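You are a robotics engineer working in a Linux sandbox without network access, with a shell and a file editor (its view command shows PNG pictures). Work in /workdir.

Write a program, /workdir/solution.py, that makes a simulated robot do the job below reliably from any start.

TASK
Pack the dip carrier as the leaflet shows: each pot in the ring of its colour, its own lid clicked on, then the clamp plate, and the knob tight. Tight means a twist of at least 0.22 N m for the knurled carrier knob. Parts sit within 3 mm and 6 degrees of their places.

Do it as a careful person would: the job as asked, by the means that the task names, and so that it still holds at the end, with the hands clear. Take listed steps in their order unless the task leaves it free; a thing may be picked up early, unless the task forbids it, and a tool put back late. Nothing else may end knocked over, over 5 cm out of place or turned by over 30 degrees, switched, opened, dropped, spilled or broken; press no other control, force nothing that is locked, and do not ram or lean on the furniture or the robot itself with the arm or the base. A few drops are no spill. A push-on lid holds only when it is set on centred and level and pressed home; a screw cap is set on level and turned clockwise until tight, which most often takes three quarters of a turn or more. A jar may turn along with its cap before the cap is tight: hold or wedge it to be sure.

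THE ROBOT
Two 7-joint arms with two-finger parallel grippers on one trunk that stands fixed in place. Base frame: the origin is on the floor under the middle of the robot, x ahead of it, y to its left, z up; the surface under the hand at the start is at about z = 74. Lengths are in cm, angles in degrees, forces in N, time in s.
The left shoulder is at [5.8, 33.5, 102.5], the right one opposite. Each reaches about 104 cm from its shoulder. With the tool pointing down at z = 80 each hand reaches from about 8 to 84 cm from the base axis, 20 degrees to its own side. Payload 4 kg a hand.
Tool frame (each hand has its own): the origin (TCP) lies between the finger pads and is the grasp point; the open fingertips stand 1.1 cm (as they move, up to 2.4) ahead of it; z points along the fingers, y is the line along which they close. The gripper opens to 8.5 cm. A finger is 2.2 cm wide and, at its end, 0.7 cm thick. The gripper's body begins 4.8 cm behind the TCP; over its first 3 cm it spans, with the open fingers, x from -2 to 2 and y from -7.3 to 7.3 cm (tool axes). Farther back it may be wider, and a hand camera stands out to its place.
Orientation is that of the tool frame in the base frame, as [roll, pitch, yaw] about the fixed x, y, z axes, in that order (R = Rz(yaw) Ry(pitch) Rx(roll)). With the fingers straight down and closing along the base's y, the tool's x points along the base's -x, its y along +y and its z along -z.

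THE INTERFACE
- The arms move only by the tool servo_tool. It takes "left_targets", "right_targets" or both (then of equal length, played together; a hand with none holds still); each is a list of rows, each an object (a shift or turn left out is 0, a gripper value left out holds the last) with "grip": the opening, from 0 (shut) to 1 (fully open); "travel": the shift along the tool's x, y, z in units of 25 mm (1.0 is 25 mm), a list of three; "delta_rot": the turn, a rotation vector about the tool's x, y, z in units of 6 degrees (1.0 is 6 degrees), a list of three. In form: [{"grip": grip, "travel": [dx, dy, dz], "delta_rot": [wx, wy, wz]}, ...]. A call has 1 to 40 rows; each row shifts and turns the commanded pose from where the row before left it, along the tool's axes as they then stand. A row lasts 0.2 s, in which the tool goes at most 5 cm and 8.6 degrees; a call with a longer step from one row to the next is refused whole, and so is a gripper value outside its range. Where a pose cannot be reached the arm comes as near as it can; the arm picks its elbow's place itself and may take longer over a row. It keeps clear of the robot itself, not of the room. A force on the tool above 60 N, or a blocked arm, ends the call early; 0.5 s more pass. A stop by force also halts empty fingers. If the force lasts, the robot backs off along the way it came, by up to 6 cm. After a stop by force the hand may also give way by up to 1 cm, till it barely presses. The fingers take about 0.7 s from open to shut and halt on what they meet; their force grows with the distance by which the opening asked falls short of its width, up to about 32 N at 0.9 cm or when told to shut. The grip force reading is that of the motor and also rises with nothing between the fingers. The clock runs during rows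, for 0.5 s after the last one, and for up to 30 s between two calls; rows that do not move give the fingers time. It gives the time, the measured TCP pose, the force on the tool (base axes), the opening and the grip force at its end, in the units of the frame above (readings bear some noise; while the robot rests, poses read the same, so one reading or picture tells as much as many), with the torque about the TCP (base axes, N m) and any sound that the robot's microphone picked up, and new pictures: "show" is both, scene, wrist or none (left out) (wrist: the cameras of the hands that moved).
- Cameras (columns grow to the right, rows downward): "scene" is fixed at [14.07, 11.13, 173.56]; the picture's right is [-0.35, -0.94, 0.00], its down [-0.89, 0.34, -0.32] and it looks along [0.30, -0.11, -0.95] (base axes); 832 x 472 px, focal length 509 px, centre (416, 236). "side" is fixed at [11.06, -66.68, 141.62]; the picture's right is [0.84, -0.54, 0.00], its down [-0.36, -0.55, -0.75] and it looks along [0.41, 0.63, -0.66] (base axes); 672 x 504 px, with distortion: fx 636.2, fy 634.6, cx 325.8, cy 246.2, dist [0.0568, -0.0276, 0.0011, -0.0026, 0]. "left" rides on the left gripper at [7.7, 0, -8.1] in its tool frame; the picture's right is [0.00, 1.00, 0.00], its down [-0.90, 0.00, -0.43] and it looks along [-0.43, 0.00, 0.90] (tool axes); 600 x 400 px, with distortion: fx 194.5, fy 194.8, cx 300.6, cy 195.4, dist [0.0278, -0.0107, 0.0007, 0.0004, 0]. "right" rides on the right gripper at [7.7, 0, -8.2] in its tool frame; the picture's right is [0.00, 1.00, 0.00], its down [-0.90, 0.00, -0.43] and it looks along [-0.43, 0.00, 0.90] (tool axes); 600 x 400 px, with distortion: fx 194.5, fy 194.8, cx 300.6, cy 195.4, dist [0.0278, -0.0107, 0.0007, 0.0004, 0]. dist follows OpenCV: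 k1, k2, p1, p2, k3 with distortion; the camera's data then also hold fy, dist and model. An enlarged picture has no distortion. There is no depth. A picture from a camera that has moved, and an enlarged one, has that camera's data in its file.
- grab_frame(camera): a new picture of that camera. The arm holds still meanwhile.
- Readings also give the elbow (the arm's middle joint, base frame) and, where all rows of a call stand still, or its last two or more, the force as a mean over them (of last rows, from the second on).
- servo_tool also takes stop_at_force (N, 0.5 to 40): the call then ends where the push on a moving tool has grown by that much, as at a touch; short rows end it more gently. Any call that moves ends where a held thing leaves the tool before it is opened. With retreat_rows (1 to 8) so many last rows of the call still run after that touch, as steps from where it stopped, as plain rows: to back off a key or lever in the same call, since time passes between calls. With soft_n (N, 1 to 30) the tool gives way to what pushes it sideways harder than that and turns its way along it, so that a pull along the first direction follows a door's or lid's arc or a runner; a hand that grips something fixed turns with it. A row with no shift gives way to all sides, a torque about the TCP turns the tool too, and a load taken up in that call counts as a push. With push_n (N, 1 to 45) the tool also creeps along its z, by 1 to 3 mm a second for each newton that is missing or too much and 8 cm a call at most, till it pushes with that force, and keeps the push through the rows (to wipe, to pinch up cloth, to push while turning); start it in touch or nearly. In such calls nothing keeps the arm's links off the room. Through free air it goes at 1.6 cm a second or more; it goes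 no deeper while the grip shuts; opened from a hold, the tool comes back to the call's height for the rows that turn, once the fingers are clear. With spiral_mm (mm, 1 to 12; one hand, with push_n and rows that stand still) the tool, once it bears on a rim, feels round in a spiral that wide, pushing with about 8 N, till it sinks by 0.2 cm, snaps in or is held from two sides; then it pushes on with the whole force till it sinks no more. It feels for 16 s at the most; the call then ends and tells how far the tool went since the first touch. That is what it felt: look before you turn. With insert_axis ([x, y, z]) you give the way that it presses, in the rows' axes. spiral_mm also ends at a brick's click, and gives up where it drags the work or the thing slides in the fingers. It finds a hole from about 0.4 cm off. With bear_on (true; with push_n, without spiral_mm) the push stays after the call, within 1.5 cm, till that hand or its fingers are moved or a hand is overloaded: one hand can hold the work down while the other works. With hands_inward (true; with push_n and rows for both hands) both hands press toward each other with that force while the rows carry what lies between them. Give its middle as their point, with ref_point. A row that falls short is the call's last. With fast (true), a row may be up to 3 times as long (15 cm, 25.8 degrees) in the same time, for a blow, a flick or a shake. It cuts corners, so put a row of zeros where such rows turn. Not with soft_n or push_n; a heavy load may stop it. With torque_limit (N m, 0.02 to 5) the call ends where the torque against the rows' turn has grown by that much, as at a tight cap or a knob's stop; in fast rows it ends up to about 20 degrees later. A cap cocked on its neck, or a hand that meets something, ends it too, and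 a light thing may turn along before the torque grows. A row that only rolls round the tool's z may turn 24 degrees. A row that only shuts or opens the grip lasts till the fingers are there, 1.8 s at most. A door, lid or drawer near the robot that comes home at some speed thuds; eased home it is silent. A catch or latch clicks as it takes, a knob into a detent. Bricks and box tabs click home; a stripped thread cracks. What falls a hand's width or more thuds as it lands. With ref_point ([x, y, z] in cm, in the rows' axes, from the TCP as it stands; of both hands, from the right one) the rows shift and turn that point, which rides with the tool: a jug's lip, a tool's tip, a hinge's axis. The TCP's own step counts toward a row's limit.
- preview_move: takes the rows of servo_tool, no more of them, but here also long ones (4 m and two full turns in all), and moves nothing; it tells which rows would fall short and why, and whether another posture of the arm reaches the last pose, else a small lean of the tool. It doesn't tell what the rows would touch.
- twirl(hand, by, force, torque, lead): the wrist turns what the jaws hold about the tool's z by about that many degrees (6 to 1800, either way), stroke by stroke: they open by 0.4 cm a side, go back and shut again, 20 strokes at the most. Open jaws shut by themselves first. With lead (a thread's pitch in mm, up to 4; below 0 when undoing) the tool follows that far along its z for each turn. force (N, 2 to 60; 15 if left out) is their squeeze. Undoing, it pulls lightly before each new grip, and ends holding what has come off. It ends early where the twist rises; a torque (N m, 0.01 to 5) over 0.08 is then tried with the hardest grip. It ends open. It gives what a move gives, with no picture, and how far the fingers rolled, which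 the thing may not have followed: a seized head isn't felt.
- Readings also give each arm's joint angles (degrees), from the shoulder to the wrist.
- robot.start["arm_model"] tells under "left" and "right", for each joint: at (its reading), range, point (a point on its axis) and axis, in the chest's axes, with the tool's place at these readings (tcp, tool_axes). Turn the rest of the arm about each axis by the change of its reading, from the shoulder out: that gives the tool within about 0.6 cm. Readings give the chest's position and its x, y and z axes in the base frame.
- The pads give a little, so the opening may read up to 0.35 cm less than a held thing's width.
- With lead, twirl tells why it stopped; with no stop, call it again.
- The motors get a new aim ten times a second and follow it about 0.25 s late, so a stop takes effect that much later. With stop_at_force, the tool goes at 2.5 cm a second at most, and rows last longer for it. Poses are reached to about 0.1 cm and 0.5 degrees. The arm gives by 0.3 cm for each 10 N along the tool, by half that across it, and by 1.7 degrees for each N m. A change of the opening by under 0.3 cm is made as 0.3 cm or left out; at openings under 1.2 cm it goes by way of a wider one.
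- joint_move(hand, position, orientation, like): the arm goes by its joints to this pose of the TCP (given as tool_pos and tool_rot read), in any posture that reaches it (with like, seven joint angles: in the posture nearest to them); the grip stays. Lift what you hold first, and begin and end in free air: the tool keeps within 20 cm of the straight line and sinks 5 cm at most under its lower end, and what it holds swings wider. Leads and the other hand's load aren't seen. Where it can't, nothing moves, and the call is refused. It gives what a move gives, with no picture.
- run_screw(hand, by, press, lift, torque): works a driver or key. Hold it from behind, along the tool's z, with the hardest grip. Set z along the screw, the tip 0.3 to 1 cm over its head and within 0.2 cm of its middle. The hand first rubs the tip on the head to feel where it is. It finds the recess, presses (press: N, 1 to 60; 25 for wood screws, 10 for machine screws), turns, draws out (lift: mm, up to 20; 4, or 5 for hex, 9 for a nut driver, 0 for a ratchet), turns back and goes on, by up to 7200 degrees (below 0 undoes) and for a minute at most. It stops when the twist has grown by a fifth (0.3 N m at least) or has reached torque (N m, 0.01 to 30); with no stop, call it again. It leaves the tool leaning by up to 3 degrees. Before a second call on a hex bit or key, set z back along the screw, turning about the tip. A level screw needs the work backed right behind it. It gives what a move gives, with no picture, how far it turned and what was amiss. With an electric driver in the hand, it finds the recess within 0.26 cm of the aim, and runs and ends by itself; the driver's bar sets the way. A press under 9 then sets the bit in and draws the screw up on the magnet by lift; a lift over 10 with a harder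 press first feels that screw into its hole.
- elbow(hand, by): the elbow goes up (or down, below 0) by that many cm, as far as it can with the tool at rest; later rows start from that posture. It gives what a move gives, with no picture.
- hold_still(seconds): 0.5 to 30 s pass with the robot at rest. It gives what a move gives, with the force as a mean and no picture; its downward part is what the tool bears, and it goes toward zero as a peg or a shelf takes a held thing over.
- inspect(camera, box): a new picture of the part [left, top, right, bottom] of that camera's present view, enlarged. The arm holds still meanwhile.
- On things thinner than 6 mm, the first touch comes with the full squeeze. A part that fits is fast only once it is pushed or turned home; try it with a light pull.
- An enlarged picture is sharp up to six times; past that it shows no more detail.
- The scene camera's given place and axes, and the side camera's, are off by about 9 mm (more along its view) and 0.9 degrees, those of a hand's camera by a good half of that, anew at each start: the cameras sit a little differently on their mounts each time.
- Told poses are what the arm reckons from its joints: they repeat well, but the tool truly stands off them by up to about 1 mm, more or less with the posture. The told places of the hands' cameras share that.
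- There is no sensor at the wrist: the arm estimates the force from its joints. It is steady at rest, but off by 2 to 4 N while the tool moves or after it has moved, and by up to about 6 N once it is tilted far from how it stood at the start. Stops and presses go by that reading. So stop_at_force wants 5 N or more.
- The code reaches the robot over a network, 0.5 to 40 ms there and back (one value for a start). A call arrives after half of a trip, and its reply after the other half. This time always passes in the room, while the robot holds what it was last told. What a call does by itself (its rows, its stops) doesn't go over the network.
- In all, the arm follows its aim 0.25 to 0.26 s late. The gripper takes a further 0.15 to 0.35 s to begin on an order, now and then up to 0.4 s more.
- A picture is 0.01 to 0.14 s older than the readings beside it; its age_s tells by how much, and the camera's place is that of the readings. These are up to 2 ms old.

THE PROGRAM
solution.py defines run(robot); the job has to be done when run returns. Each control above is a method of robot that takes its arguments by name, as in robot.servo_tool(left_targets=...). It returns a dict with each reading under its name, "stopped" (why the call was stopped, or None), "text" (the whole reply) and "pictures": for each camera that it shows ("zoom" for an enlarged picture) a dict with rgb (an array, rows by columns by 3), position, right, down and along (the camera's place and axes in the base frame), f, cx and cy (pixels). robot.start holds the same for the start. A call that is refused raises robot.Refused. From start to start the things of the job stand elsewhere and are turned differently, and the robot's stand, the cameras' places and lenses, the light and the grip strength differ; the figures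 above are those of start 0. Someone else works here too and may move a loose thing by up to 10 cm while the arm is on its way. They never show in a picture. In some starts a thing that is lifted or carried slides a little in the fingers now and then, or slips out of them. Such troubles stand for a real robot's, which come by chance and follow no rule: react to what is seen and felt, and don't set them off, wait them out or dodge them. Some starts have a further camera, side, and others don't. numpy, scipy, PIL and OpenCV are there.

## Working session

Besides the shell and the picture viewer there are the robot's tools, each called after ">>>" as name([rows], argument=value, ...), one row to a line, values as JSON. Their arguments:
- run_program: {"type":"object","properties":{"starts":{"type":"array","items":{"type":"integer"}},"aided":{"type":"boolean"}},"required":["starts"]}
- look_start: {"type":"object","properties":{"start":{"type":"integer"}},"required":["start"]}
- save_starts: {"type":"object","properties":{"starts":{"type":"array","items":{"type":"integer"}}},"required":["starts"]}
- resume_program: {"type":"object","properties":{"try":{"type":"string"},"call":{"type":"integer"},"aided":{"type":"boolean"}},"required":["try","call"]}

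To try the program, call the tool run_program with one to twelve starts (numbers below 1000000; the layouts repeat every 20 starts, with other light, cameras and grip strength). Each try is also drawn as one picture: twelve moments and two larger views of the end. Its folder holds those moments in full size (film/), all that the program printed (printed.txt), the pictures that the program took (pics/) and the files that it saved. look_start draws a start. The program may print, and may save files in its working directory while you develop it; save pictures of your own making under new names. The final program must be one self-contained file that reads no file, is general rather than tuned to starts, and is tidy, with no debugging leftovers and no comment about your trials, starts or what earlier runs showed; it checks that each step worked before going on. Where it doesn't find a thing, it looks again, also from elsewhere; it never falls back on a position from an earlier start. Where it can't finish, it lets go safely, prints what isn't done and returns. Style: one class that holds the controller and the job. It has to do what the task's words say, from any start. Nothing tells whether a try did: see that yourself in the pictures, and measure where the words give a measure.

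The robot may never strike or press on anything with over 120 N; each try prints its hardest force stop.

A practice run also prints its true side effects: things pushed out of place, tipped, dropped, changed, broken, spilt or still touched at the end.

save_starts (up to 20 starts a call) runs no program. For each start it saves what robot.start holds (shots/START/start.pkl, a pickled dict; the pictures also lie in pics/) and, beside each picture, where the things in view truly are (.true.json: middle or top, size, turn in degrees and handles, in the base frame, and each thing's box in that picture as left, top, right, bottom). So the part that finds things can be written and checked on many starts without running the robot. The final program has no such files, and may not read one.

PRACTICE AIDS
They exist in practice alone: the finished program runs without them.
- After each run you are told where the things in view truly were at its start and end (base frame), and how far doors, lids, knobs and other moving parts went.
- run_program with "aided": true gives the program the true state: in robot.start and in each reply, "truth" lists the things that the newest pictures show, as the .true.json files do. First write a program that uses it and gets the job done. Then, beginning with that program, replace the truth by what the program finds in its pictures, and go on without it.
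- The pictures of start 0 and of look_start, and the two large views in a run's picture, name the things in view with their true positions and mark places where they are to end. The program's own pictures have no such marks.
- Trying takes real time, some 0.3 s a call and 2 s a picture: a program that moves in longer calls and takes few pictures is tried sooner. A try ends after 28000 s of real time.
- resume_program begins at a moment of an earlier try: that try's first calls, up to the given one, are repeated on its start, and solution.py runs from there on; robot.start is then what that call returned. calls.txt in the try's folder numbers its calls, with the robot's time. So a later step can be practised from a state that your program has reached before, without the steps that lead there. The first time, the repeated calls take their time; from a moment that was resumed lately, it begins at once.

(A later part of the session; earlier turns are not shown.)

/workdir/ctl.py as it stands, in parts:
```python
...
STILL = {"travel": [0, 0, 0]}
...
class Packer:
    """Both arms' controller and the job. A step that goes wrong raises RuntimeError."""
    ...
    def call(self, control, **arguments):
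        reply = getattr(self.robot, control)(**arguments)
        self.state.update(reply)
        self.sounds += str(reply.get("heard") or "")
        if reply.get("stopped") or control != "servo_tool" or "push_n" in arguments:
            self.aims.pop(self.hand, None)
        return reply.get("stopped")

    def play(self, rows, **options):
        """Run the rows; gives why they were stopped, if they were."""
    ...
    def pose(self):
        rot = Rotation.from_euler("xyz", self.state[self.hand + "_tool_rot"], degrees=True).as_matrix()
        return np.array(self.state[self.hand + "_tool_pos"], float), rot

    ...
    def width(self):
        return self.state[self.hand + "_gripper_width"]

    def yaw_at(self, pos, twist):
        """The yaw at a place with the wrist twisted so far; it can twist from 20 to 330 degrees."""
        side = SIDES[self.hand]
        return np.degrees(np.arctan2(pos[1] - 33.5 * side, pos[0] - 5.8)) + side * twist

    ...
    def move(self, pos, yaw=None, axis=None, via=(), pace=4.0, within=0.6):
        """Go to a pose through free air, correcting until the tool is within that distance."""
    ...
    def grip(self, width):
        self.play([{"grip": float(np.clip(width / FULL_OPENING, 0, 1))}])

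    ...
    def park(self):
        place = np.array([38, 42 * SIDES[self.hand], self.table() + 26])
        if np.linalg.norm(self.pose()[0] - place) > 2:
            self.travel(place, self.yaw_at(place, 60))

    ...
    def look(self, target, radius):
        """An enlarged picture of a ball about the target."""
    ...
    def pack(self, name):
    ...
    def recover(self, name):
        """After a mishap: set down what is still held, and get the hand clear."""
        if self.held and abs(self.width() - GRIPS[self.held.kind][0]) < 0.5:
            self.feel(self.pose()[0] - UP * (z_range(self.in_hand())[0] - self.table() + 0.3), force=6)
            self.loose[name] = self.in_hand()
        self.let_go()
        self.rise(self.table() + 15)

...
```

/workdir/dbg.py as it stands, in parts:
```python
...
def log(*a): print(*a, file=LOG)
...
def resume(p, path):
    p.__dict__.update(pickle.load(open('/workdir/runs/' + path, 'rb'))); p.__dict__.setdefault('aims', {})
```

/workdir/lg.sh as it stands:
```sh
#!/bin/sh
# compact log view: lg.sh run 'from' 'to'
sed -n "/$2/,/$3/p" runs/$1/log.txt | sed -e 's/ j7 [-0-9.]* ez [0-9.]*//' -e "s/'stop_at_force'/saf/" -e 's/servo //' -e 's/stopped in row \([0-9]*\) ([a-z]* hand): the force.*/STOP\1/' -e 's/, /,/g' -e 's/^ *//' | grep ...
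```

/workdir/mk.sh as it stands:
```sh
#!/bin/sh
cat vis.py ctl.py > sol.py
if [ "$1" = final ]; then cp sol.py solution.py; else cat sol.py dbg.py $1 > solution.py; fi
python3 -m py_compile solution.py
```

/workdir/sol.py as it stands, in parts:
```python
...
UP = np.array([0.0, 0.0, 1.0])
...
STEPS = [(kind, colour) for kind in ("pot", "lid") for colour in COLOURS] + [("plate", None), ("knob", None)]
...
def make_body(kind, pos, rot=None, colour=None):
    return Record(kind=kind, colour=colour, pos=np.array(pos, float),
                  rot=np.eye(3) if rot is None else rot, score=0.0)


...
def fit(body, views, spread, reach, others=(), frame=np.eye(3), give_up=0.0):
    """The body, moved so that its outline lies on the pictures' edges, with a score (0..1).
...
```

```bash
cd /workdir && grep "#17[6-9]" runs/012_start0/log.txt; tail -30 runs/006_start0/printed.txt | cut -c1-420; cat t5.py | tail -25; ls runs/012_start0 | grep -v pkl
```

```text
    #176 twirl r n0 {'by': 360, 'force': 25, 'torque': 0.32, 'lead': 1.25}  t 703.0 [43.39, 0.98, 85.18] [177.8, -0.6, -38.0] F [0.4, -1.3, -0.4] Mz 0.08 w 5.0 j7 -73.8 ez 134.89   {'fingers rolled': 360.0, 'strokes': 4}
    #177 twirl r n0 {'by': 360, 'force': 25, 'torque': 0.32, 'lead': 1.25}  t 737.1 [43.43, 0.96, 85.14] [177.5, -0.3, -38.0] F [-0.2, -0.9, 0.1] Mz 0.03 w 4.92 j7 -73.8 ez 134.8   {'fingers rolled': 360.0, 'strokes': 4}
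    #178 twirl r n0 {'by': 360, 'force': 25, 'torque': 0.32, 'lead': 1.25}  t 746.2 [43.4, 1.0, 85.12] [-178.3, -2.1, -157.3] F [0.8, -0.8, 0.6] Mz 0.45 w 3.35 j7 -174.1 ez 131.99  it has come off its thread and is still held {'fingers rolled': 120.0, 'strokes': 2}
    #179 servo r n1  g0.56 t 747.5 [43.4, 1.0, 85.12] [-178.3, -2.1, -158.1] F [0.2, -1.0, 0.5] Mz -0.07 w 4.85 j7 -174.7 ez 131.99   
strokes: 4
  TRUTH {'name': 'knurled carrier knob', 'centre': [43.4, 0.9, 83.3], 'size': [3.4, 3.4, 2.5], 'yaw': 53.0, 'tilt': 0, 'foot_top_z': [82.1, 84.6]}
right t 474.6 [43.41, 0.94, 85.18] [179.4, 0.2, -0.1] F [-0.3, -1.4, 0.5] M [0.13, 0.1, 0.2] w 5.08 0.0 stop None {'fingers rolled': 360.0, 'strokes': 4}
t position: [-0.01, 0.01, 102.47]
chest axes: [[1.0, 0.0, 0.0], [0.0, 1.0, 0.0], [0.0, 0.0, 1.0]]
fingers rolled: 360.0
strokes: 4
  TRUTH {'name': 'knurled carrier knob', 'centre': [43.4, 0.9, 83.2], 'size': [3.4, 3.4, 2.5], 'yaw': 52.0, 'tilt': 0, 'foot_top_z': [82.0, 84.5]}
right t 509.4 [43.4, 0.97, 85.16] [178.4, 0.1, -0.3] F [0.3, -1.3, 0.2] M [0.15, 0.26, 0.12] w 5.05 0.1 stop None {'fingers rolled': 360.0, 'strokes': 4}
t position: [-0.01, 0.01, 102.47]
chest axes: [[1.0, 0.0, 0.0], [0.0, 1.0, 0.0], [0.0, 0.0, 1.0]]
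fingers rolled: 360.0
strokes: 4
  TRUTH {'name': 'knurled carrier knob', 'centre': [43.4, 0.9, 83.1], 'size': [3.4, 3.4, 2.5], 'yaw': 50.0, 'tilt': 0, 'foot_top_z': [81.8, 84.3]}
right t 543.5 [43.47, 1.07, 85.05] [177.6, 0.0, -0.5] F [0.2, -1.8, 0.5] M [0.34, 0.19, 0.04] w 5.05 0.1 stop None {'fingers rolled': 360.0, 'strokes': 4}
t position: [-0.01, 0.01, 102.47]
chest axes: [[1.0, 0.0, 0.0], [0.0, 1.0, 0.0], [0.0, 0.0, 1.0]]
fingers rolled: 360.0
strokes: 4
  TRUTH {'name': 'knurled carrier knob', 'centre': [43.4, 0.9, 83.0], 'size': [3.4, 3.4, 2.5], 'yaw': 46.0, 'tilt': 0, 'foot_top_z': [81.7, 84.2]}
right t 562.3 [43.41, 0.99, 85.02] [177.4, -0.9, -19.1] F [1.3, -0.8, 0.8] M [-0.06, 0.25, -0.08] w 3.35 31.2 stop it has come off its thread and is still held {'heard': 'pop', 'fingers rolled': 199.0, 'strokes': 3}
0.0, 1.0, 0.0], [0.0, 0.0, 1.0]]
heard: pop
fingers rolled: 199.0
strokes: 3
stopped: it has come off its thread and is still held
  TRUTH {'name': 'knurled carrier knob', 'centre': [43.4, 0.9, 82.9], 'size': [3.4, 3.4, 2.5], 'yaw': -154.0, 'tilt': 0, 'foot_top_z': [81.6, 84.1]}
right t 564.5 [43.39, 0.99, 92.02] [177.2, -0.7, -19.0] F [0.4, -0.8, -19.5] M [0.22, 0.18, 0.05] w 3.33 31.7 stop None {}
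right t 570.5 [42.03, -35.97, 96.89] [179.8, 0.1, -179.9] F [1.8, -1.2, -19.7] M [0.24, 0.35, -0.06] w 3.27 32.1 stop None {}
  TRUTH {'name': 'knurled carrier knob', 'centre': [42.1, -36.0, 94.3], 'size': [3.4, 3.4, 2.5], 'yaw': 45.0, 'tilt': 1, 'foot_top_z': [93.1, 95.6]}
    b=Bot(robot); b.last=robot.hold_still(seconds=.5)
    C=np.array([43.45,.92]); park=dict(left=[42,36,97],right=[42,-36,97]); h='right'; R=down(0)
    print('== plate')
    for i in range(4):
        b.go(h,park[h],R); T=truth(b,'clamp plate')
        c=T['clamp plate']['centre']
        b.go(h,[c[0],c[1],88],R,grip=.55); z=75.3+tip(2.6); b.go(h,[c[0],c[1],z+2],R); fine(b,h,np.array([c[0],c[1],z]),R); b.grip(h,0)
        b.aim(h,b.pose(h)[0]+[0,0,-2.5],7,'gripped')
        b.go(h,[c[0],c[1],88],R,step=1.5); b.aim(h,b.pose(h)[0]+[0,0,-2.5],7,'held')
        if b.last[h+'_gripper_width']>2: break
    z=z+82.9-74.8
    b.go(h,[*C,88],R); fine(b,h,np.array([*C,z+.8]),R); b.aim(h,[*C,82],9,'over')
    b.go(h,[*C,z-3.4],R,step=.15,stop_at_force=7); print('post top at',z)
    b.servo(h,[{'travel':[0,0,0]}]*3,push_n=10,spiral_mm=3); print(b.last['text'][-200:])
    b.grip(h,.5); b.go(h,[*C,90],R); b.aim(h,[*C,80],9,'done')
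    print('== knob')
    c=T['knurled carrier knob']['centre']
    b.go(h,[c[0],c[1],88],R,grip=.6); truth(b,'clamp plate'); z=75.6+tip(3.4); b.go(h,[c[0],c[1],z+2],R); fine(b,h,np.array([c[0],c[1],z]),R); b.grip(h,0)
    b.go(h,[c[0],c[1],88],R); b.aim(h,b.pose(h)[0]+[0,0,-2],4,'held')
    z=z+82.9-74.8
    b.go(h,[*C,88],R); fine(b,h,np.array([*C,z+.8]),R); b.aim(h,[*C,82],7,'over')
    b.go(h,[*C,z-3.4],R,step=.15,stop_at_force=7); print('post top at',z)
    for i in range(6):
        b.last=robot.twirl(hand=h,by=360,force=25,torque=.3,lead=1.25); b.rep(h); print(b.last['text'][-130:]); truth(b,'knurled carrier knob')
    p,R=b.pose(h); b.go(h,p+[0,0,7],R); b.aim(h,[*C,82],7,'done'); b.go(h,park[h],down(0)); truth(b,'knurled carrier knob')
calls.txt
film
film.png
log.txt
pics
printed.txt
solution.py
```

View /workdir/runs/012_start0/film.png

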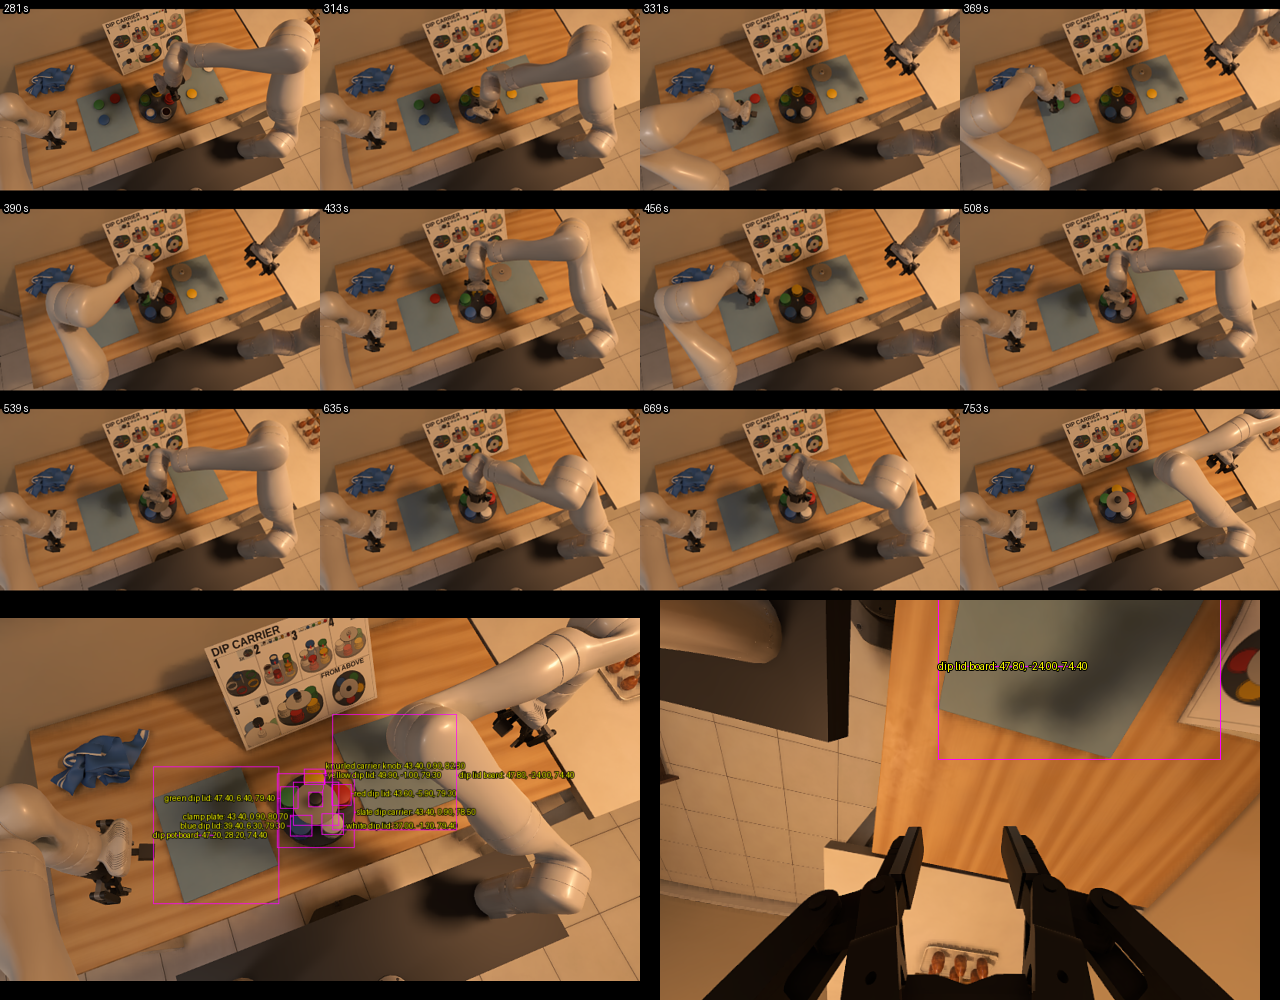

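```bash
cd /workdir && cat > r1.py <<'E'
def tighten(p):
    c=p.carrier.pos; z=p.pose()[0][2]; mid=p.yaw_at(c,180)
    for i in range(12):
        p.held=None; p.grip(3.4+1.0)
        p.move(np.r_[c[:2],z],mid+110,UP,within=.15)
        p.grip(0)
        st=p.play([{"delta_rot":[0,0,2]}]*19+[STILL],torque_limit=.15); p.aims.clear()
        log('stroke',i,st,p.state['right_moment'])
        if st: break
        z-=228/360*.125
    p.call('hold_still',seconds=.5)
    p.grip(4.4); p.call('hold_still',seconds=.5)
    p.move(np.r_[c[:2],z],mid+110,UP,within=.15); p.grip(0)
    for i in range(30):
        p.play([{"delta_rot":[0,0,.5]}]*2+[STILL]*2); p.aims.clear()
        if i%10==9:
            p.call('hold_still',seconds=.5); p.grip(4.4); p.call('hold_still',seconds=.5); p.look(c+UP*8,3); p.grip(0)
    p.grip(4.8)
Packer.tighten=tighten
def MAIN(p):
    resume(p,'009_start0/state180.pkl')
    for name in STEPS[5:]:
        for a in range(3):
            try: p.pack(name); break
            except RuntimeError as e: print(name,e); p.recover(name)
    p.park()
E
./mk.sh r1.py
```

```text
(no output)
```

>>> resume_program(try="009_start0", call=180)

```text
start 0: the program ran to its end; ended at 680 s after 266 calls; force stops 0; side effects: none; picture: runs/013_start0/film.png
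truly, at the start (base frame, cm): slate dip carrier middle [43.4, 0.9, 78.5], turned 1.0 degrees; red dip pot middle [33.2, -17.3, 76.8], turned 67.0 degrees; yellow dip pot middle [45.4, 21.1, 76.8], turned 92.0 degrees; green dip pot middle [38.3, 18.6, 76.8], turned 64.0 degrees; blue dip pot middle [44.6, -33.4, 76.8], turned -136.0 degrees; white dip pot middle [36.1, 29.8, 76.8], turned 92.0 degrees; clamp plate middle [56.6, -18.5, 75.6], turned 90.0 degrees; red dip lid middle [54.4, 21.5, 75.3], turned 92.0 degrees; yellow dip lid middle [42.5, -18.6, 75.3], turned -17.0 degrees; green dip lid middle [54.1, 30.5, 75.3], turned 92.0 degrees; blue dip lid middle [45.1, 30.1, 75.3], turned 92.0 degrees; white dip lid middle [54.0, -33.8, 75.3], turned 31.0 degrees; knurled carrier knob middle [33.6, -31.5, 76.0], turned 54.0 degrees; dip pot board middle [47.2, 28.2, 74.4], turned -88.0 degrees; dip lid board middle [47.8, -24.0, 74.4], turned -90.0 degrees; dip carrier leaflet middle [77.8, -6.9, 87.3], turned -85.0 degrees
truly, at the end (base frame, cm): slate dip carrier middle [43.4, 1.0, 78.5], turned 1.0 degrees; red dip pot middle [43.7, -5.9, 77.6], turned 37.0 degrees; yellow dip pot middle [50.0, -0.9, 77.6], turned 131.0 degrees; green dip pot middle [47.3, 6.5, 77.6], turned 57.0 degrees; blue dip pot middle [39.4, 6.4, 77.6], turned -105.0 degrees; white dip pot middle [37.1, -1.3, 77.6], turned 49.0 degrees; clamp plate middle [43.4, 1.0, 80.8], turned 117.0 degrees; red dip lid middle [43.7, -5.9, 79.4], turned 120.0 degrees; yellow dip lid middle [50.0, -0.9, 79.4], turned 22.0 degrees; green dip lid middle [47.3, 6.5, 79.4], turned 63.0 degrees; blue dip lid middle [39.4, 6.4, 79.4], turned 94.0 degrees; white dip lid middle [37.1, -1.3, 79.4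], turned 63.0 degrees; knurled carrier knob middle [43.4, 1.0, 83.4], turned 24.0 degrees; dip pot board middle [47.2, 28.2, 74.4], turned -88.0 degrees; dip lid board middle [47.8, -24.0, 74.4], turned -90.0 degrees
('knob', None) it doesn't sit in its place
('knob', None) the carrier isn't where it was
('knob', None) the carrier isn't where it was
calls 266 pics 37 sim 679.5 real 381
```

```bash
cd /workdir; grep -E "heard|^!!" runs/013_start0/log.txt | sed -e 's/ j7 [-0-9.]* ez [0-9.]*//' -e 's/, /,/g' | cut -c1-150 | head -22;  ./lg.sh 013_start0 "sight ('knob" "XXX" | sed -e 's/F \[/F[/' -e 's/ t [0-9.]* / /' | cut -c1-170
```

```text
    #21 servo r n10 {'push_n': 30}  t 314.7 [37.08,-1.18,82.2] [179.5,0.3,135.9] F [-5.3,-7.8,31.2] Mz -0.05 w 0.0   {'heard': 'snap'}
    #48 servo l n10 {'push_n': 30}  t 355.2 [39.47,6.33,82.31] [-179.7,0.0,-113.8] F [-5.9,2.3,31.3] Mz 0.02 w 0.0   {'heard': 'snap'}
    #74 servo l n10 {'push_n': 30}  t 392.8 [47.45,6.33,82.32] [-179.8,0.1,-133.2] F [-4.6,3.2,31.7] Mz 0.01 w 0.0   {'heard': 'snap'}
    #102 servo r n10 {'push_n': 30}  t 434.1 [50.04,-1.03,82.22] [179.8,0.0,161.3] F [-7.2,-8.8,30.7] Mz 0.04 w 0.0   {'heard': 'snap'}
    #129 servo l n10 {'push_n': 30}  t 476.4 [43.71,-6.07,82.34] [-179.5,-0.1,-86.1] F [-5.3,4.7,32.9] Mz -0.01 w 0.0   {'heard': 'snap'}
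!! check: it doesn't sit in its place
!! pack: it doesn't sit in its place
!! sight: the carrier isn't where it was
!! pack: the carrier isn't where it was
!! sight: the carrier isn't where it was
!! pack: the carrier isn't where it was
> sight ('knob',None) (after call 166)
fit  knob [43.65  0.89 86.58] t0.6 s0.76 d [ 0.08 -0.07 -0.11] pics [27]
fit  plate [43.44  0.97 81.57] t0.1 s0.78 d [0.03 0.   0.  ] pics [27]
#168 r n3   [43.41,0.96,86.6] [179.8,0.1,142.3] F[0.5,-1.1,0.5] Mz 0.07 w 3.35 [ 0.08 -0.01 -0.06]  
#169 r n9 {saf: 7}  [43.33,0.94,85.43] [179.9,0.1,142.3] F[-1.0,-1.9,1.3] Mz 0.09 w 3.35 [-0.   -0.03  0.07] STOP9
#170 r n1  g0.52 [43.33,0.93,85.43] [179.9,0.1,142.3] F[0.1,-2.1,0.9] Mz 0.09 w 4.35   
#171 r n4   [43.57,0.98,85.46] [-180.0,-0.4,152.3] F[0.4,-1.3,0.9] Mz 0.07 w 4.35 [0.13 0.01 0.03]  
#172 r n3   [43.39,0.99,85.44] [179.9,0.1,152.8] F[0.3,-1.2,0.4] Mz 0.02 w 4.35 [-0.05  0.02  0.01]  
#173 r n1  g0.00 [43.35,0.94,85.44] [-180.0,0.1,152.8] F[-1.0,-3.5,1.0] Mz 0.09 w 3.4 [-0.09 -0.03  0.01]  
#174 r n20 {'torque_limit': 0.15}  [43.37,0.91,85.35] [180.0,-0.1,-75.6] F[-2.6,-3.1,0.9] Mz 0.01 w 3.4 [-0.07 -0.06 -0.08]  
stroke 0 None [0.06,-0.04,0.01]
#175 r n1  g0.52 [43.41,0.99,85.44] [180.0,-0.1,-75.6] F[-1.0,-0.8,0.1] Mz 0.1 w 4.4   
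#176 r n33   [43.37,0.99,85.44] [-179.9,0.0,152.6] F[0.0,-1.7,1.1] Mz -0.08 w 4.4 [-0.07  0.02  0.09]  
#177 r n1  g0.00 [43.34,0.94,85.47] [-179.9,0.0,152.6] F[-0.5,-3.1,1.7] Mz -0.08 w 3.35 [-0.1  -0.03  0.12]  
#178 r n20 {'torque_limit': 0.15}  [43.34,0.95,85.46] [180.0,0.2,133.9] F[-0.3,-2.4,-1.4] Mz -0.02 w 3.35 [-0.1  -0.02  0.11] stopped in row 3 (right hand): the torque gr
stroke 1 stopped in row 3 (right hand): the torque grew by the amount asked; the commanded pose is now the measured one [0.39,0.04,-0.02]
#179 hold_ r n0 {'seconds': 0.5}  [43.34,0.95,85.46] [180.0,0.2,133.9] F[-0.2,-2.3,-1.5] Mz -0.04 w 3.35   
#180 r n1  g0.52 [43.34,0.95,85.47] [180.0,0.2,133.9] F[0.0,-2.3,-1.5] Mz -0.01 w 4.45   
#181 hold_ r n0 {'seconds': 0.5}  [43.34,0.95,85.46] [180.0,0.2,133.9] F[0.0,-2.3,-1.5] Mz 0.0 w 4.45   
#182 r n5   [43.44,0.93,85.31] [180.0,0.2,152.3] F[-0.6,-1.0,0.4] Mz -0.06 w 4.45 [-0.   -0.04 -0.04]  
#183 r n1  g0.00 [43.41,0.91,85.34] [-179.9,0.2,152.3] F[-1.6,-3.6,1.3] Mz -0.01 w 3.35 [-0.03 -0.06 -0.01]  
#184 r n4   [43.41,0.91,85.33] [-179.9,0.2,146.6] F[-1.8,-4.4,1.3] Mz 0.11 w 3.35 [-0.03 -0.06 -0.02]  
#185 r n4   [43.41,0.9,85.33] [-179.9,0.2,140.5] F[-1.3,-4.2,0.9] Mz -0.08 w 3.35   
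#186 r n4   [43.41,0.9,85.33] [-179.9,0.2,134.6] F[-1.2,-3.2,0.9] Mz -0.04 w 3.35   
#187 r n4   [43.4,0.9,85.33] [-179.9,0.2,128.7] F[-1.3,-3.6,0.8] Mz 0.1 w 3.35   
#188 r n4   [43.4,0.89,85.32] [180.0,0.1,122.6] F[-2.3,-3.5,1.6] Mz 0.04 w 3.35   
#189 r n4   [43.39,0.89,85.32] [179.8,0.2,116.7] F[-0.9,-3.5,0.3] Mz -0.06 w 3.35   
#190 r n4   [43.39,0.89,85.32] [179.9,0.0,110.7] F[-0.9,-4.7,1.0] Mz 0.08 w 3.35   
#191 r n4   [43.38,0.89,85.31] [179.8,0.1,104.5] F[-2.0,-4.8,1.3] Mz 0.01 w 3.35   
#192 r n4   [43.38,0.9,85.31] [180.0,0.1,98.5] F[-1.7,-3.3,0.0] Mz 0.03 w 3.35   
#193 r n4   [43.38,0.9,85.3] [179.8,0.2,92.7] F[-1.0,-4.5,1.8] Mz 0.02 w 3.35   
#194 hold_ r n0 {'seconds': 0.5}  [43.37,0.91,85.3] [179.7,0.3,92.7] F[-1.0,-4.4,1.7] Mz 0.01 w 3.35   
#195 r n1  g0.52 [43.48,0.95,85.35] [-179.9,0.1,92.7] F[-0.4,-0.9,1.0] Mz 0.05 w 4.35   
#196 hold_ r n0 {'seconds': 0.5}  [43.47,0.94,85.35] [-179.9,0.1,92.7] F[-0.4,-0.9,1.0] Mz 0.05 w 4.35   
#198 r n1  g0.00 [43.4,0.95,85.39] [-179.7,0.1,92.7] F[-3.0,-1.1,1.8] Mz 0.03 w 3.35   
#199 r n4   [43.4,0.95,85.39] [-179.7,0.1,86.6] F[-3.0,-0.3,1.0] Mz 0.04 w 3.35   
#200 r n4   [43.41,0.95,85.39] [-179.7,0.1,80.7] F[-3.5,-0.8,0.5] Mz 0.06 w 3.35   
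#201 r n4   [43.41,0.95,85.38] [-179.7,0.1,74.7] F[-1.5,-0.2,0.4] Mz 0.05 w 3.35   
#202 r n4   [43.41,0.94,85.38] [-179.7,0.1,68.6] F[-0.1,-2.1,0.1] Mz 0.04 w 3.35   
#203 r n4   [43.41,0.94,85.38] [-179.8,0.1,62.6] F[0.2,-1.7,0.0] Mz 0.11 w 3.35   
#204 r n4   [43.41,0.94,85.38] [-179.8,0.1,56.7] F[-0.5,-2.3,1.0] Mz -0.09 w 3.35   
#205 r n4   [43.42,0.94,85.38] [-179.8,0.1,50.7] F[0.7,-1.0,0.2] Mz 0.05 w 3.35   
#206 r n4   [43.42,0.94,85.37] [-179.8,0.1,44.5] F[1.1,-1.0,0.0] Mz -0.01 w 3.35   
#207 r n4   [43.42,0.93,85.37] [-179.8,0.1,38.3] F[0.4,-0.3,-0.1] Mz -0.02 w 3.35   
#208 r n4   [43.42,0.93,85.37] [-179.8,0.1,32.5] F[0.6,-0.6,-0.4] Mz 0.13 w 3.35   
#209 hold_ r n0 {'seconds': 0.5}  [43.42,0.93,85.37] [-179.8,0.1,32.5] F[0.4,-0.6,-0.4] Mz 0.12 w 3.35   
#210 r n1  g0.52 [43.43,0.93,85.37] [-179.8,0.1,32.5] F[0.6,-0.5,-0.4] Mz 0.11 w 4.35   
#211 hold_ r n0 {'seconds': 0.5}  [43.42,0.93,85.37] [-179.8,0.1,32.5] F[0.5,-0.5,-0.4] Mz 0.11 w 4.35   
#213 r n1  g0.00 [43.42,0.93,85.38] [-179.8,0.1,32.5] F[0.5,-0.4,-0.1] Mz 0.11 w 3.35   
#214 r n4   [43.42,0.93,85.38] [-179.8,0.1,26.4] F[0.6,-0.8,1.0] Mz 0.07 w 3.35   
#215 r n4   [43.43,0.92,85.37] [-179.8,0.1,20.7] F[0.1,-2.1,0.1] Mz -0.01 w 3.35   
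#216 r n4   [43.43,0.92,85.37] [-179.8,0.2,14.4] F[-0.2,-3.5,-0.6] Mz 0.01 w 3.35   
#217 r n4   [43.43,0.92,85.37] [-179.7,0.0,8.3] F[-0.8,-2.7,1.1] Mz 0.03 w 3.35   
#218 r n4   [43.43,0.92,85.36] [-179.8,0.2,2.6] F[-0.4,-3.4,1.1] Mz 0.17 w 3.35   
#219 r n4   [43.43,0.91,85.36] [-179.7,0.2,-3.4] F[-0.8,-3.9,-0.1] Mz 0.14 w 3.35   
#220 r n4   [43.43,0.91,85.35] [-179.9,0.2,-9.5] F[-0.1,-3.8,0.5] Mz 0.08 w 3.35   
#221 r n4   [43.43,0.91,85.35] [-179.9,0.2,-15.4] F[-1.9,-4.2,1.2] Mz 0.04 w 3.35   
#222 r n4   [43.43,0.9,85.35] [-179.9,0.2,-21.4] F[-1.3,-4.0,1.9] Mz -0.1 w 3.35   
#223 r n4   [43.42,0.9,85.35] [-179.9,0.2,-27.5] F[-0.8,-3.4,1.3] Mz 0.03 w 3.35   
#224 hold_ r n0 {'seconds': 0.5}  [43.42,0.9,85.35] [-179.9,0.2,-27.5] F[-0.8,-3.4,1.3] Mz 0.04 w 3.35   
#225 r n1  g0.52 [43.44,1.0,85.34] [-179.9,0.2,-27.5] F[0.0,-1.4,1.1] Mz -0.01 w 4.35   
#226 hold_ r n0 {'seconds': 0.5}  [43.44,0.99,85.34] [-179.9,0.2,-27.5] F[0.1,-1.5,1.1] Mz -0.01 w 4.35   
#228 r n1  g0.00 [43.43,0.9,85.35] [179.9,0.2,-27.5] F[-1.1,-3.4,1.8] Mz -0.03 w 3.35   
#229 r n1  g0.56 [43.43,0.99,85.35] [179.9,0.2,-27.5] F[0.0,-1.3,0.7] Mz -0.01 w 4.75   
> check ('knob',None) (after call 229)
#230 r n6   [43.47,0.93,92.13] [179.9,0.2,-27.5] F[1.7,-0.4,0.5] Mz -0.09 w 4.75 [ 0.02 -0.06 -0.02]  
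fit  knob [43.44  0.96 84.65] t0.1 s0.90 d [-0.   -0.01  0.5 ] pics [31]
!! check: it doesn't sit in its place
!! pack: it doesn't sit in its place
> recover ('knob',None) (after call 231)
#232 r n1  g0.72 [43.47,0.93,92.13] [179.9,0.2,-27.5] F[1.7,-0.5,0.3] Mz -0.1 w 6.15 [ 0.02 -0.06 -0.02]  
> pack ('knob',None) (after call 232)
#233 r n25   [44.2,0.33,89.17] [179.7,0.1,142.4] F[-0.6,-1.0,-0.3] Mz 0.09 w 6.15 [-0.04 -0.02  0.12]  
#234 r n1  g0.56 [44.2,0.33,89.17] [179.7,0.1,142.4] F[-0.5,-0.9,-0.3] Mz 0.09 w 4.85 [-0.04 -0.02  0.12]  
fit  knob [43.46  0.92 84.61] t0.6 s0.91 d [ 0.02 -0.04 -0.04] pics [32]
fit  knob [43.47  0.91 84.61] t0.0 s0.91 d [ 0.01 -0.01 -0.  ] pics [32]
#236 r n3   [43.44,0.92,91.75] [179.7,0.1,142.4] F[0.1,-0.8,0.4] Mz 0.09 w 4.85 [-0.03  0.01  0.14]  
#237 r n8 {saf: 10}  [43.45,0.96,88.1] [179.7,0.1,142.4] F[1.1,-0.1,0.0] Mz -0.06 w 4.85 [-0.02  0.05  0.09]  
#238 r n1   [43.43,0.94,88.08] [179.7,0.1,142.4] F[1.0,-0.2,0.1] Mz -0.05 w 4.85 [-0.04  0.03  0.07]  
fit  knob [43.44  0.91 84.63] t0.3 s0.89 d [-0.02  0.01  0.03] pics [32,33]
fit  knob [43.45  0.92 84.64] t0.0 s0.88 d [0. 0. 0.] pics [32,33]
#240 r n3   [43.43,0.89,87.4] [179.7,0.1,142.4] F[1.3,-1.1,0.2] Mz 0.05 w 4.85 [-0.02 -0.03  0.06]  
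#241 r n7 {saf: 10}  [43.42,0.93,85.36] [179.7,0.1,142.4] F[-0.1,-1.6,0.6] Mz 0.12 w 4.85 [-0.03  0.01  0.11]  
#242 r n1  g0.00 [43.39,0.88,85.37] [179.8,0.1,142.4] F[-0.1,-1.3,0.2] Mz 0.03 w 3.4 [-0.06 -0.04  0.12]  
> carry ('knob',None) (after call 242)
#243 r n5   [43.36,0.93,87.56] [180.0,0.0,142.4] F[0.6,-1.3,-19.5] Mz -0.16 w 3.4 [-0.03  0.05  0.08]  
#244 r n3   [43.43,0.93,87.51] [180.0,0.0,142.4] F[0.7,-1.6,-19.6] Mz -0.04 w 3.4 [-0.01 -0.04  0.03]  
> sight ('knob',None) (after call 244)
fit  knob [43.48  0.95 86.73] t0.1 s0.72 d [-0.   -0.01 -0.05] pics [34]
fit  plate [43.58  0.75 81.57] t0.1 s0.22 d [ 0.16 -0.21  0.  ] pics [34]
!! sight: the carrier isn't where it was
!! pack: the carrier isn't where it was
> recover ('knob',None) (after call 245)
#246 r n35 {saf: 6}  [43.46,0.97,85.43] [-180.0,0.0,142.3] F[0.6,-0.5,-15.7] Mz 0.04 w 3.4 [0.03 0.04 8.4 ] STOP10
#247 r n1  g0.56 [43.45,0.95,85.24] [-180.0,0.0,142.3] F[0.1,-0.7,0.6] Mz 0.15 w 4.8   
#248 r n4   [43.38,0.92,88.99] [-180.0,0.0,142.3] F[0.0,-2.0,0.2] Mz -0.05 w 4.8 [-0.07 -0.03 -0.06]  
> pack ('knob',None) (after call 248)
#249 r n14   [37.95,-42.07,99.93] [179.8,0.1,105.4] F[-0.1,-1.7,0.5] Mz 0.07 w 4.8 [-0.05 -0.07 -0.12]  
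#250 l n13   [44.26,1.58,88.97] [179.8,0.0,-140.7] F[0.4,0.7,-0.3] Mz 0.01 w 8.47 [-0.02 -0.04 -0.08]  
#251 l n1  g0.56 [44.26,1.6,88.97] [179.8,0.0,-140.7] F[0.4,0.6,-0.4] Mz 0.01 w 4.8 [-0.02 -0.02 -0.08]  
fit  knob [43.58  0.99 84.67] t0.9 s0.92 d [ 0.07 -0.    0.02] pics [35]
fit  knob [43.59  1.   84.67] t0.0 s0.91 d [0.01 0.01 0.  ] pics [35]
#253 l n3   [43.67,0.95,91.64] [179.8,0.0,-140.7] F[1.7,-1.0,-0.6] Mz 0.02 w 4.8 [ 0.08 -0.05 -0.03]  
#254 l n8 {saf: 10}  [43.61,0.99,87.98] [179.8,0.0,-140.7] F[-0.4,-1.3,2.0] Mz 0.12 w 4.8 [ 0.02 -0.01 -0.11]  
#255 l n1   [43.6,1.0,88.0] [179.8,0.0,-140.7] F[-0.3,-1.3,1.9] Mz 0.12 w 4.8 [ 0.01  0.   -0.09]  
fit  knob [43.57  0.99 84.69] t0.6 s0.91 d [-0.03 -0.01  0.02] pics [35,36]
fit  knob [43.57  0.99 84.7 ] t0.0 s0.90 d [0.01 0.   0.01] pics [35,36]
#257 l n3   [43.62,0.99,87.36] [179.8,0.0,-140.7] F[-0.2,-0.9,2.3] Mz 0.26 w 4.8 [ 0.05  0.   -0.05]  
#258 l n8 {saf: 10}  [43.57,0.99,85.3] [179.8,0.0,-140.7] F[1.7,-0.8,2.4] Mz 0.23 w 4.8 [-0.    0.   -0.01]  
#259 l n1  g0.00 [43.55,1.02,85.32] [179.7,-0.1,-140.7] F[-0.6,0.5,2.6] Mz 0.2 w 3.35 [-0.02  0.03  0.01]  
> carry ('knob',None) (after call 259)
#260 l n5   [43.58,1.04,87.36] [179.5,-0.1,-140.7] F[0.1,-0.7,-20.0] Mz -0.01 w 3.35 [ 0.03  0.02 -0.01]  
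#261 l n3   [43.47,0.96,87.32] [179.5,-0.1,-140.7] F[0.8,-0.9,-19.3] Mz 0.09 w 3.35 [ 0.03 -0.01 -0.05]  
> sight ('knob',None) (after call 261)
fit  knob [43.49  0.94 86.71] t0.5 s0.84 d [-0.01  0.01  0.01] pics [37]
fit  plate [43.42  1.39 81.57] t0.1 s0.18 d [0.01 0.42 0.  ] pics [37]
!! sight: the carrier isn't where it was
!! pack: the carrier isn't where it was
> recover ('knob',None) (after call 262)
#263 l n35 {saf: 6}  [43.5,0.98,85.33] [179.6,0.0,-140.7] F[-0.6,-0.9,-16.4] Mz 0.13 w 3.35 [0.03 0.02 8.46] STOP9
#264 l n1  g0.56 [43.47,1.02,85.15] [179.8,0.1,-140.7] F[1.6,-1.9,0.9] Mz 0.14 w 4.85   
#265 l n4   [43.41,0.96,89.03] [179.8,0.1,-140.7] F[0.6,-0.5,-2.3] Mz -0.06 w 4.85 [-0.06 -0.05 -0.02]  
#266 l n13   [37.99,42.03,99.89] [-179.9,0.0,-105.4] F[0.9,-1.0,0.2] Mz 0.04 w 4.85 [-0.01  0.03 -0.16]  
```

```bash
cd /workdir && ls runs/013_start0/state*; cat > r1.py <<'E'
def MAIN(p):
    resume(p,'013_start0/'+sorted(__import__('os').listdir('/workdir/runs/013_start0'),key=lambda n:not n.startswith('state15'))[0])
    c=np.array([43.42,.94,75.6]); z=p.pose()[0][2]; mid=p.yaw_at(c,180); log(p.hand,p.width())
    for i in range(14):
        p.held=None; p.grip(3.4+1.0)
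        v=p.look(c+UP*8,3); fit(make_body('knob',c+UP*8.8),[v],(.3,.3,.5,0,0,0),.5)
        p.move(np.r_[c[:2],z],mid+110,UP,within=.3)
        p.grip(0)
        if i<8:
            st=p.play([{"delta_rot":[0,0,2]}]*19+[STILL],torque_limit=.3); p.aims.clear()
        else:
            ms=[]
            for k in range(19):
                p.play([{"delta_rot":[0,0,1]}]*2+[STILL]*2); p.aims.clear(); ms.append(p.state['right_moment'][2])
            log('MZ',np.array(ms),p.sounds); print(np.array(ms),p.sounds)
        z-=228/360*.125*(i<9)
        if i==11: break
    p.grip(4.8); p.park()
E
./mk.sh r1.py
```

```text
runs/013_start0/state0.pkl
runs/013_start0/state107.pkl
runs/013_start0/state134.pkl
runs/013_start0/state154.pkl
runs/013_start0/state232.pkl
runs/013_start0/state248.pkl
runs/013_start0/state26.pkl
runs/013_start0/state53.pkl
runs/013_start0/state79.pkl
```

>>> resume_program(try="013_start0", call=349)

```text
start 0: the program ran to its end; ended at 796 s after 135 calls; force stops 0; side effects: none; picture: runs/014_start0/film.png
truly, at the start (base frame, cm): slate dip carrier middle [43.4, 0.9, 78.5], turned 1.0 degrees; red dip pot middle [33.2, -17.3, 76.8], turned 67.0 degrees; yellow dip pot middle [45.4, 21.1, 76.8], turned 92.0 degrees; green dip pot middle [38.3, 18.6, 76.8], turned 64.0 degrees; blue dip pot middle [44.6, -33.4, 76.8], turned -136.0 degrees; white dip pot middle [36.1, 29.8, 76.8], turned 92.0 degrees; clamp plate middle [56.6, -18.5, 75.6], turned 90.0 degrees; red dip lid middle [54.4, 21.5, 75.3], turned 92.0 degrees; yellow dip lid middle [42.5, -18.6, 75.3], turned -17.0 degrees; green dip lid middle [54.1, 30.5, 75.3], turned 92.0 degrees; blue dip lid middle [45.1, 30.1, 75.3], turned 92.0 degrees; white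 dip lid middle [54.0, -33.8, 75.3], turned 31.0 degrees; knurled carrier knob middle [33.6, -31.5, 76.0], turned 54.0 degrees; dip pot board middle [47.2, 28.2, 74.4], turned -88.0 degrees; dip lid board middle [47.8, -24.0, 74.4], turned -90.0 degrees; dip carrier leaflet middle [77.8, -6.9, 87.3], turned -85.0 degrees
truly, at the end (base frame, cm): slate dip carrier middle [43.4, 0.9, 78.5], turned 1.0 degrees; red dip pot middle [43.6, -5.9, 77.6], turned 37.0 degrees; yellow dip pot middle [50.0, -1.0, 77.6], turned 131.0 degrees; green dip pot middle [47.4, 6.4, 77.6], turned 56.0 degrees; blue dip pot middle [39.4, 6.3, 77.6], turned -105.0 degrees; white dip pot middle [37.0, -1.2, 77.6], turned 48.0 degrees; clamp plate middle [44.1, 1.0, 83.5], turned 114.0 degrees; red dip lid middle [43.6, -5.9, 79.4], turned 120.0 degrees; yellow dip lid middle [50.0, -1.0, 79.4], turned 22.0 degrees; green dip lid middle [47.4, 6.4, 79.4], turned 62.0 degrees; blue dip lid middle [39.4, 6.3, 79.4], turned 94.0 degrees; white dip lid middle [37.0, -1.2, 79.4], turned 67.0 degrees; knurled carrier knob middle [33.6, -31.5, 76.0], turned 54.0 degrees; dip pot board middle [47.2, 28.2, 74.4], turned -88.0 degrees; dip lid board middle [47.8, -24.0, 74.4], turned -90.0 degrees
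[-0.05  0.    0.11  0.01  0.21 -0.01 -0.06  0.01  0.02 -0.03  0.06  0.08 -0.08 -0.15  0.06 -0.03 -0.09  0.02  0.02] 
[ 0.19  0.13 -0.06  0.01  0.15 -0.08  0.07  0.03 -0.01  0.04 -0.04 -0.09  0.09  0.07  0.11 -0.29 -0.08 -0.05  0.09] 
[ 0.02  0.04 -0.01 -0.02  0.05  0.06  0.   -0.08  0.11  0.05 -0.11  0.05  0.03 -0.07 -0.08 -0.01 -0.04 -0.01  0.16] 
[ 0.1   0.14  0.17  0.    0.18  0.04  0.    0.03  0.01  0.07 -0.14  0.   -0.02  0.03 -0.03 -0.03 -0.01  0.13  0.11] 
calls 135 pics 12 sim 796.5 real 198
```

```bash
cd /workdir; grep -E "heard|^!!|fit|torque_l|MZ" runs/014_start0/log.txt | sed -e 's/ j7 [-0-9.]* ez [0-9.]*//' -e 's/, /,/g' | cut -c1-170
```

```text
      fit  knob [43.28  0.77 84.46] t0.0 s0.20 d [-0.14 -0.17  0.06] pics [1]
    #5 servo r n20 {'torque_limit': 0.3}  t 544.5 [43.36,0.99,88.28] [-179.7,0.2,-75.6] F [0.3,-1.3,0.6] Mz 0.0 w 0.0 [-0.06  0.05 -0.02]  
      fit  knob [43.46  1.19 84.47] t0.0 s0.23 d [0.04 0.25 0.07] pics [2]
    #10 servo r n20 {'torque_limit': 0.3}  t 558.9 [43.38,0.91,88.26] [179.8,-0.3,-75.4] F [1.5,-1.4,0.6] Mz -0.11 w 0.0 [-0.04 -0.03  0.04]  
      fit  knob [43.02  0.63 84.32] t0.0 s0.19 d [-0.4  -0.31 -0.08] pics [3]
    #15 servo r n20 {'torque_limit': 0.3}  t 573.6 [43.42,0.95,88.28] [-179.9,0.1,-75.8] F [0.2,-0.3,0.0] Mz 0.12 w 0.0 [0.   0.01 0.14]  
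      fit  knob [43.41  0.98 84.3 ] t0.0 s0.22 d [-0.01  0.04 -0.1 ] pics [4]
    #20 servo r n20 {'torque_limit': 0.3}  t 588.2 [43.39,0.99,87.96] [-179.7,0.2,-75.3] F [1.0,-1.8,0.2] Mz -0.04 w 0.0 [-0.03  0.05 -0.1 ]  
      fit  knob [42.95  1.01 84.31] t0.0 s0.17 d [-0.47  0.07 -0.09] pics [5]
    #25 servo r n20 {'torque_limit': 0.3}  t 602.9 [43.36,0.9,87.94] [179.9,0.1,-75.5] F [-0.4,-2.8,0.7] Mz -0.01 w 0.0 [-0.06 -0.04 -0.04]  
      fit  knob [43.41  0.86 84.47] t0.0 s0.19 d [-0.01 -0.08  0.07] pics [6]
    #30 servo r n20 {'torque_limit': 0.3}  t 617.3 [43.38,0.97,87.97] [-179.9,0.3,-75.3] F [0.4,-1.0,0.6] Mz 0.09 w 0.0 [-0.04  0.03  0.07]  
      fit  knob [43.    0.64 84.35] t0.0 s0.23 d [-0.42 -0.3  -0.05] pics [7]
    #35 servo r n20 {'torque_limit': 0.3}  t 632.2 [43.41,0.91,87.99] [179.8,-0.1,-75.5] F [0.7,-2.3,0.9] Mz 0.05 w 0.0 [-0.01 -0.03  0.16]  
      fit  knob [43.45  0.75 84.21] t0.0 s0.20 d [ 0.03 -0.19 -0.19] pics [8]
    #40 servo r n20 {'torque_limit': 0.3}  t 646.6 [43.43,0.95,87.63] [-179.9,0.0,-75.6] F [0.1,-1.2,0.6] Mz 0.01 w 0.0 [ 0.01  0.01 -0.12]  
      fit  knob [43.05  0.86 83.84] t0.0 s0.23 d [-0.37 -0.08 -0.56] pics [9]
MZ [-0.05  0.    0.11  0.01  0.21 -0.01 -0.06  0.01  0.02 -0.03  0.06  0.08 -0.08 -0.15  0.06 -0.03 -0.09  0.02  0.02] 
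      fit  knob [43.02  0.87 83.91] t0.0 s0.23 d [-0.4  -0.07 -0.49] pics [10]
MZ [ 0.19  0.13 -0.06  0.01  0.15 -0.08  0.07  0.03 -0.01  0.04 -0.04 -0.09  0.09  0.07  0.11 -0.29 -0.08 -0.05  0.09] 
      fit  knob [43.32  0.97 84.61] t0.0 s0.22 d [-0.1   0.03  0.21] pics [11]
MZ [ 0.02  0.04 -0.01 -0.02  0.05  0.06  0.   -0.08  0.11  0.05 -0.11  0.05  0.03 -0.07 -0.08 -0.01 -0.04 -0.01  0.16] 
      fit  knob [43.38  0.98 84.08] t0.0 s0.21 d [-0.04  0.04 -0.32] pics [12]
MZ [ 0.1   0.14  0.17  0.    0.18  0.04  0.    0.03  0.01  0.07 -0.14  0.   -0.02  0.03 -0.03 -0.03 -0.01  0.13  0.11] 
```

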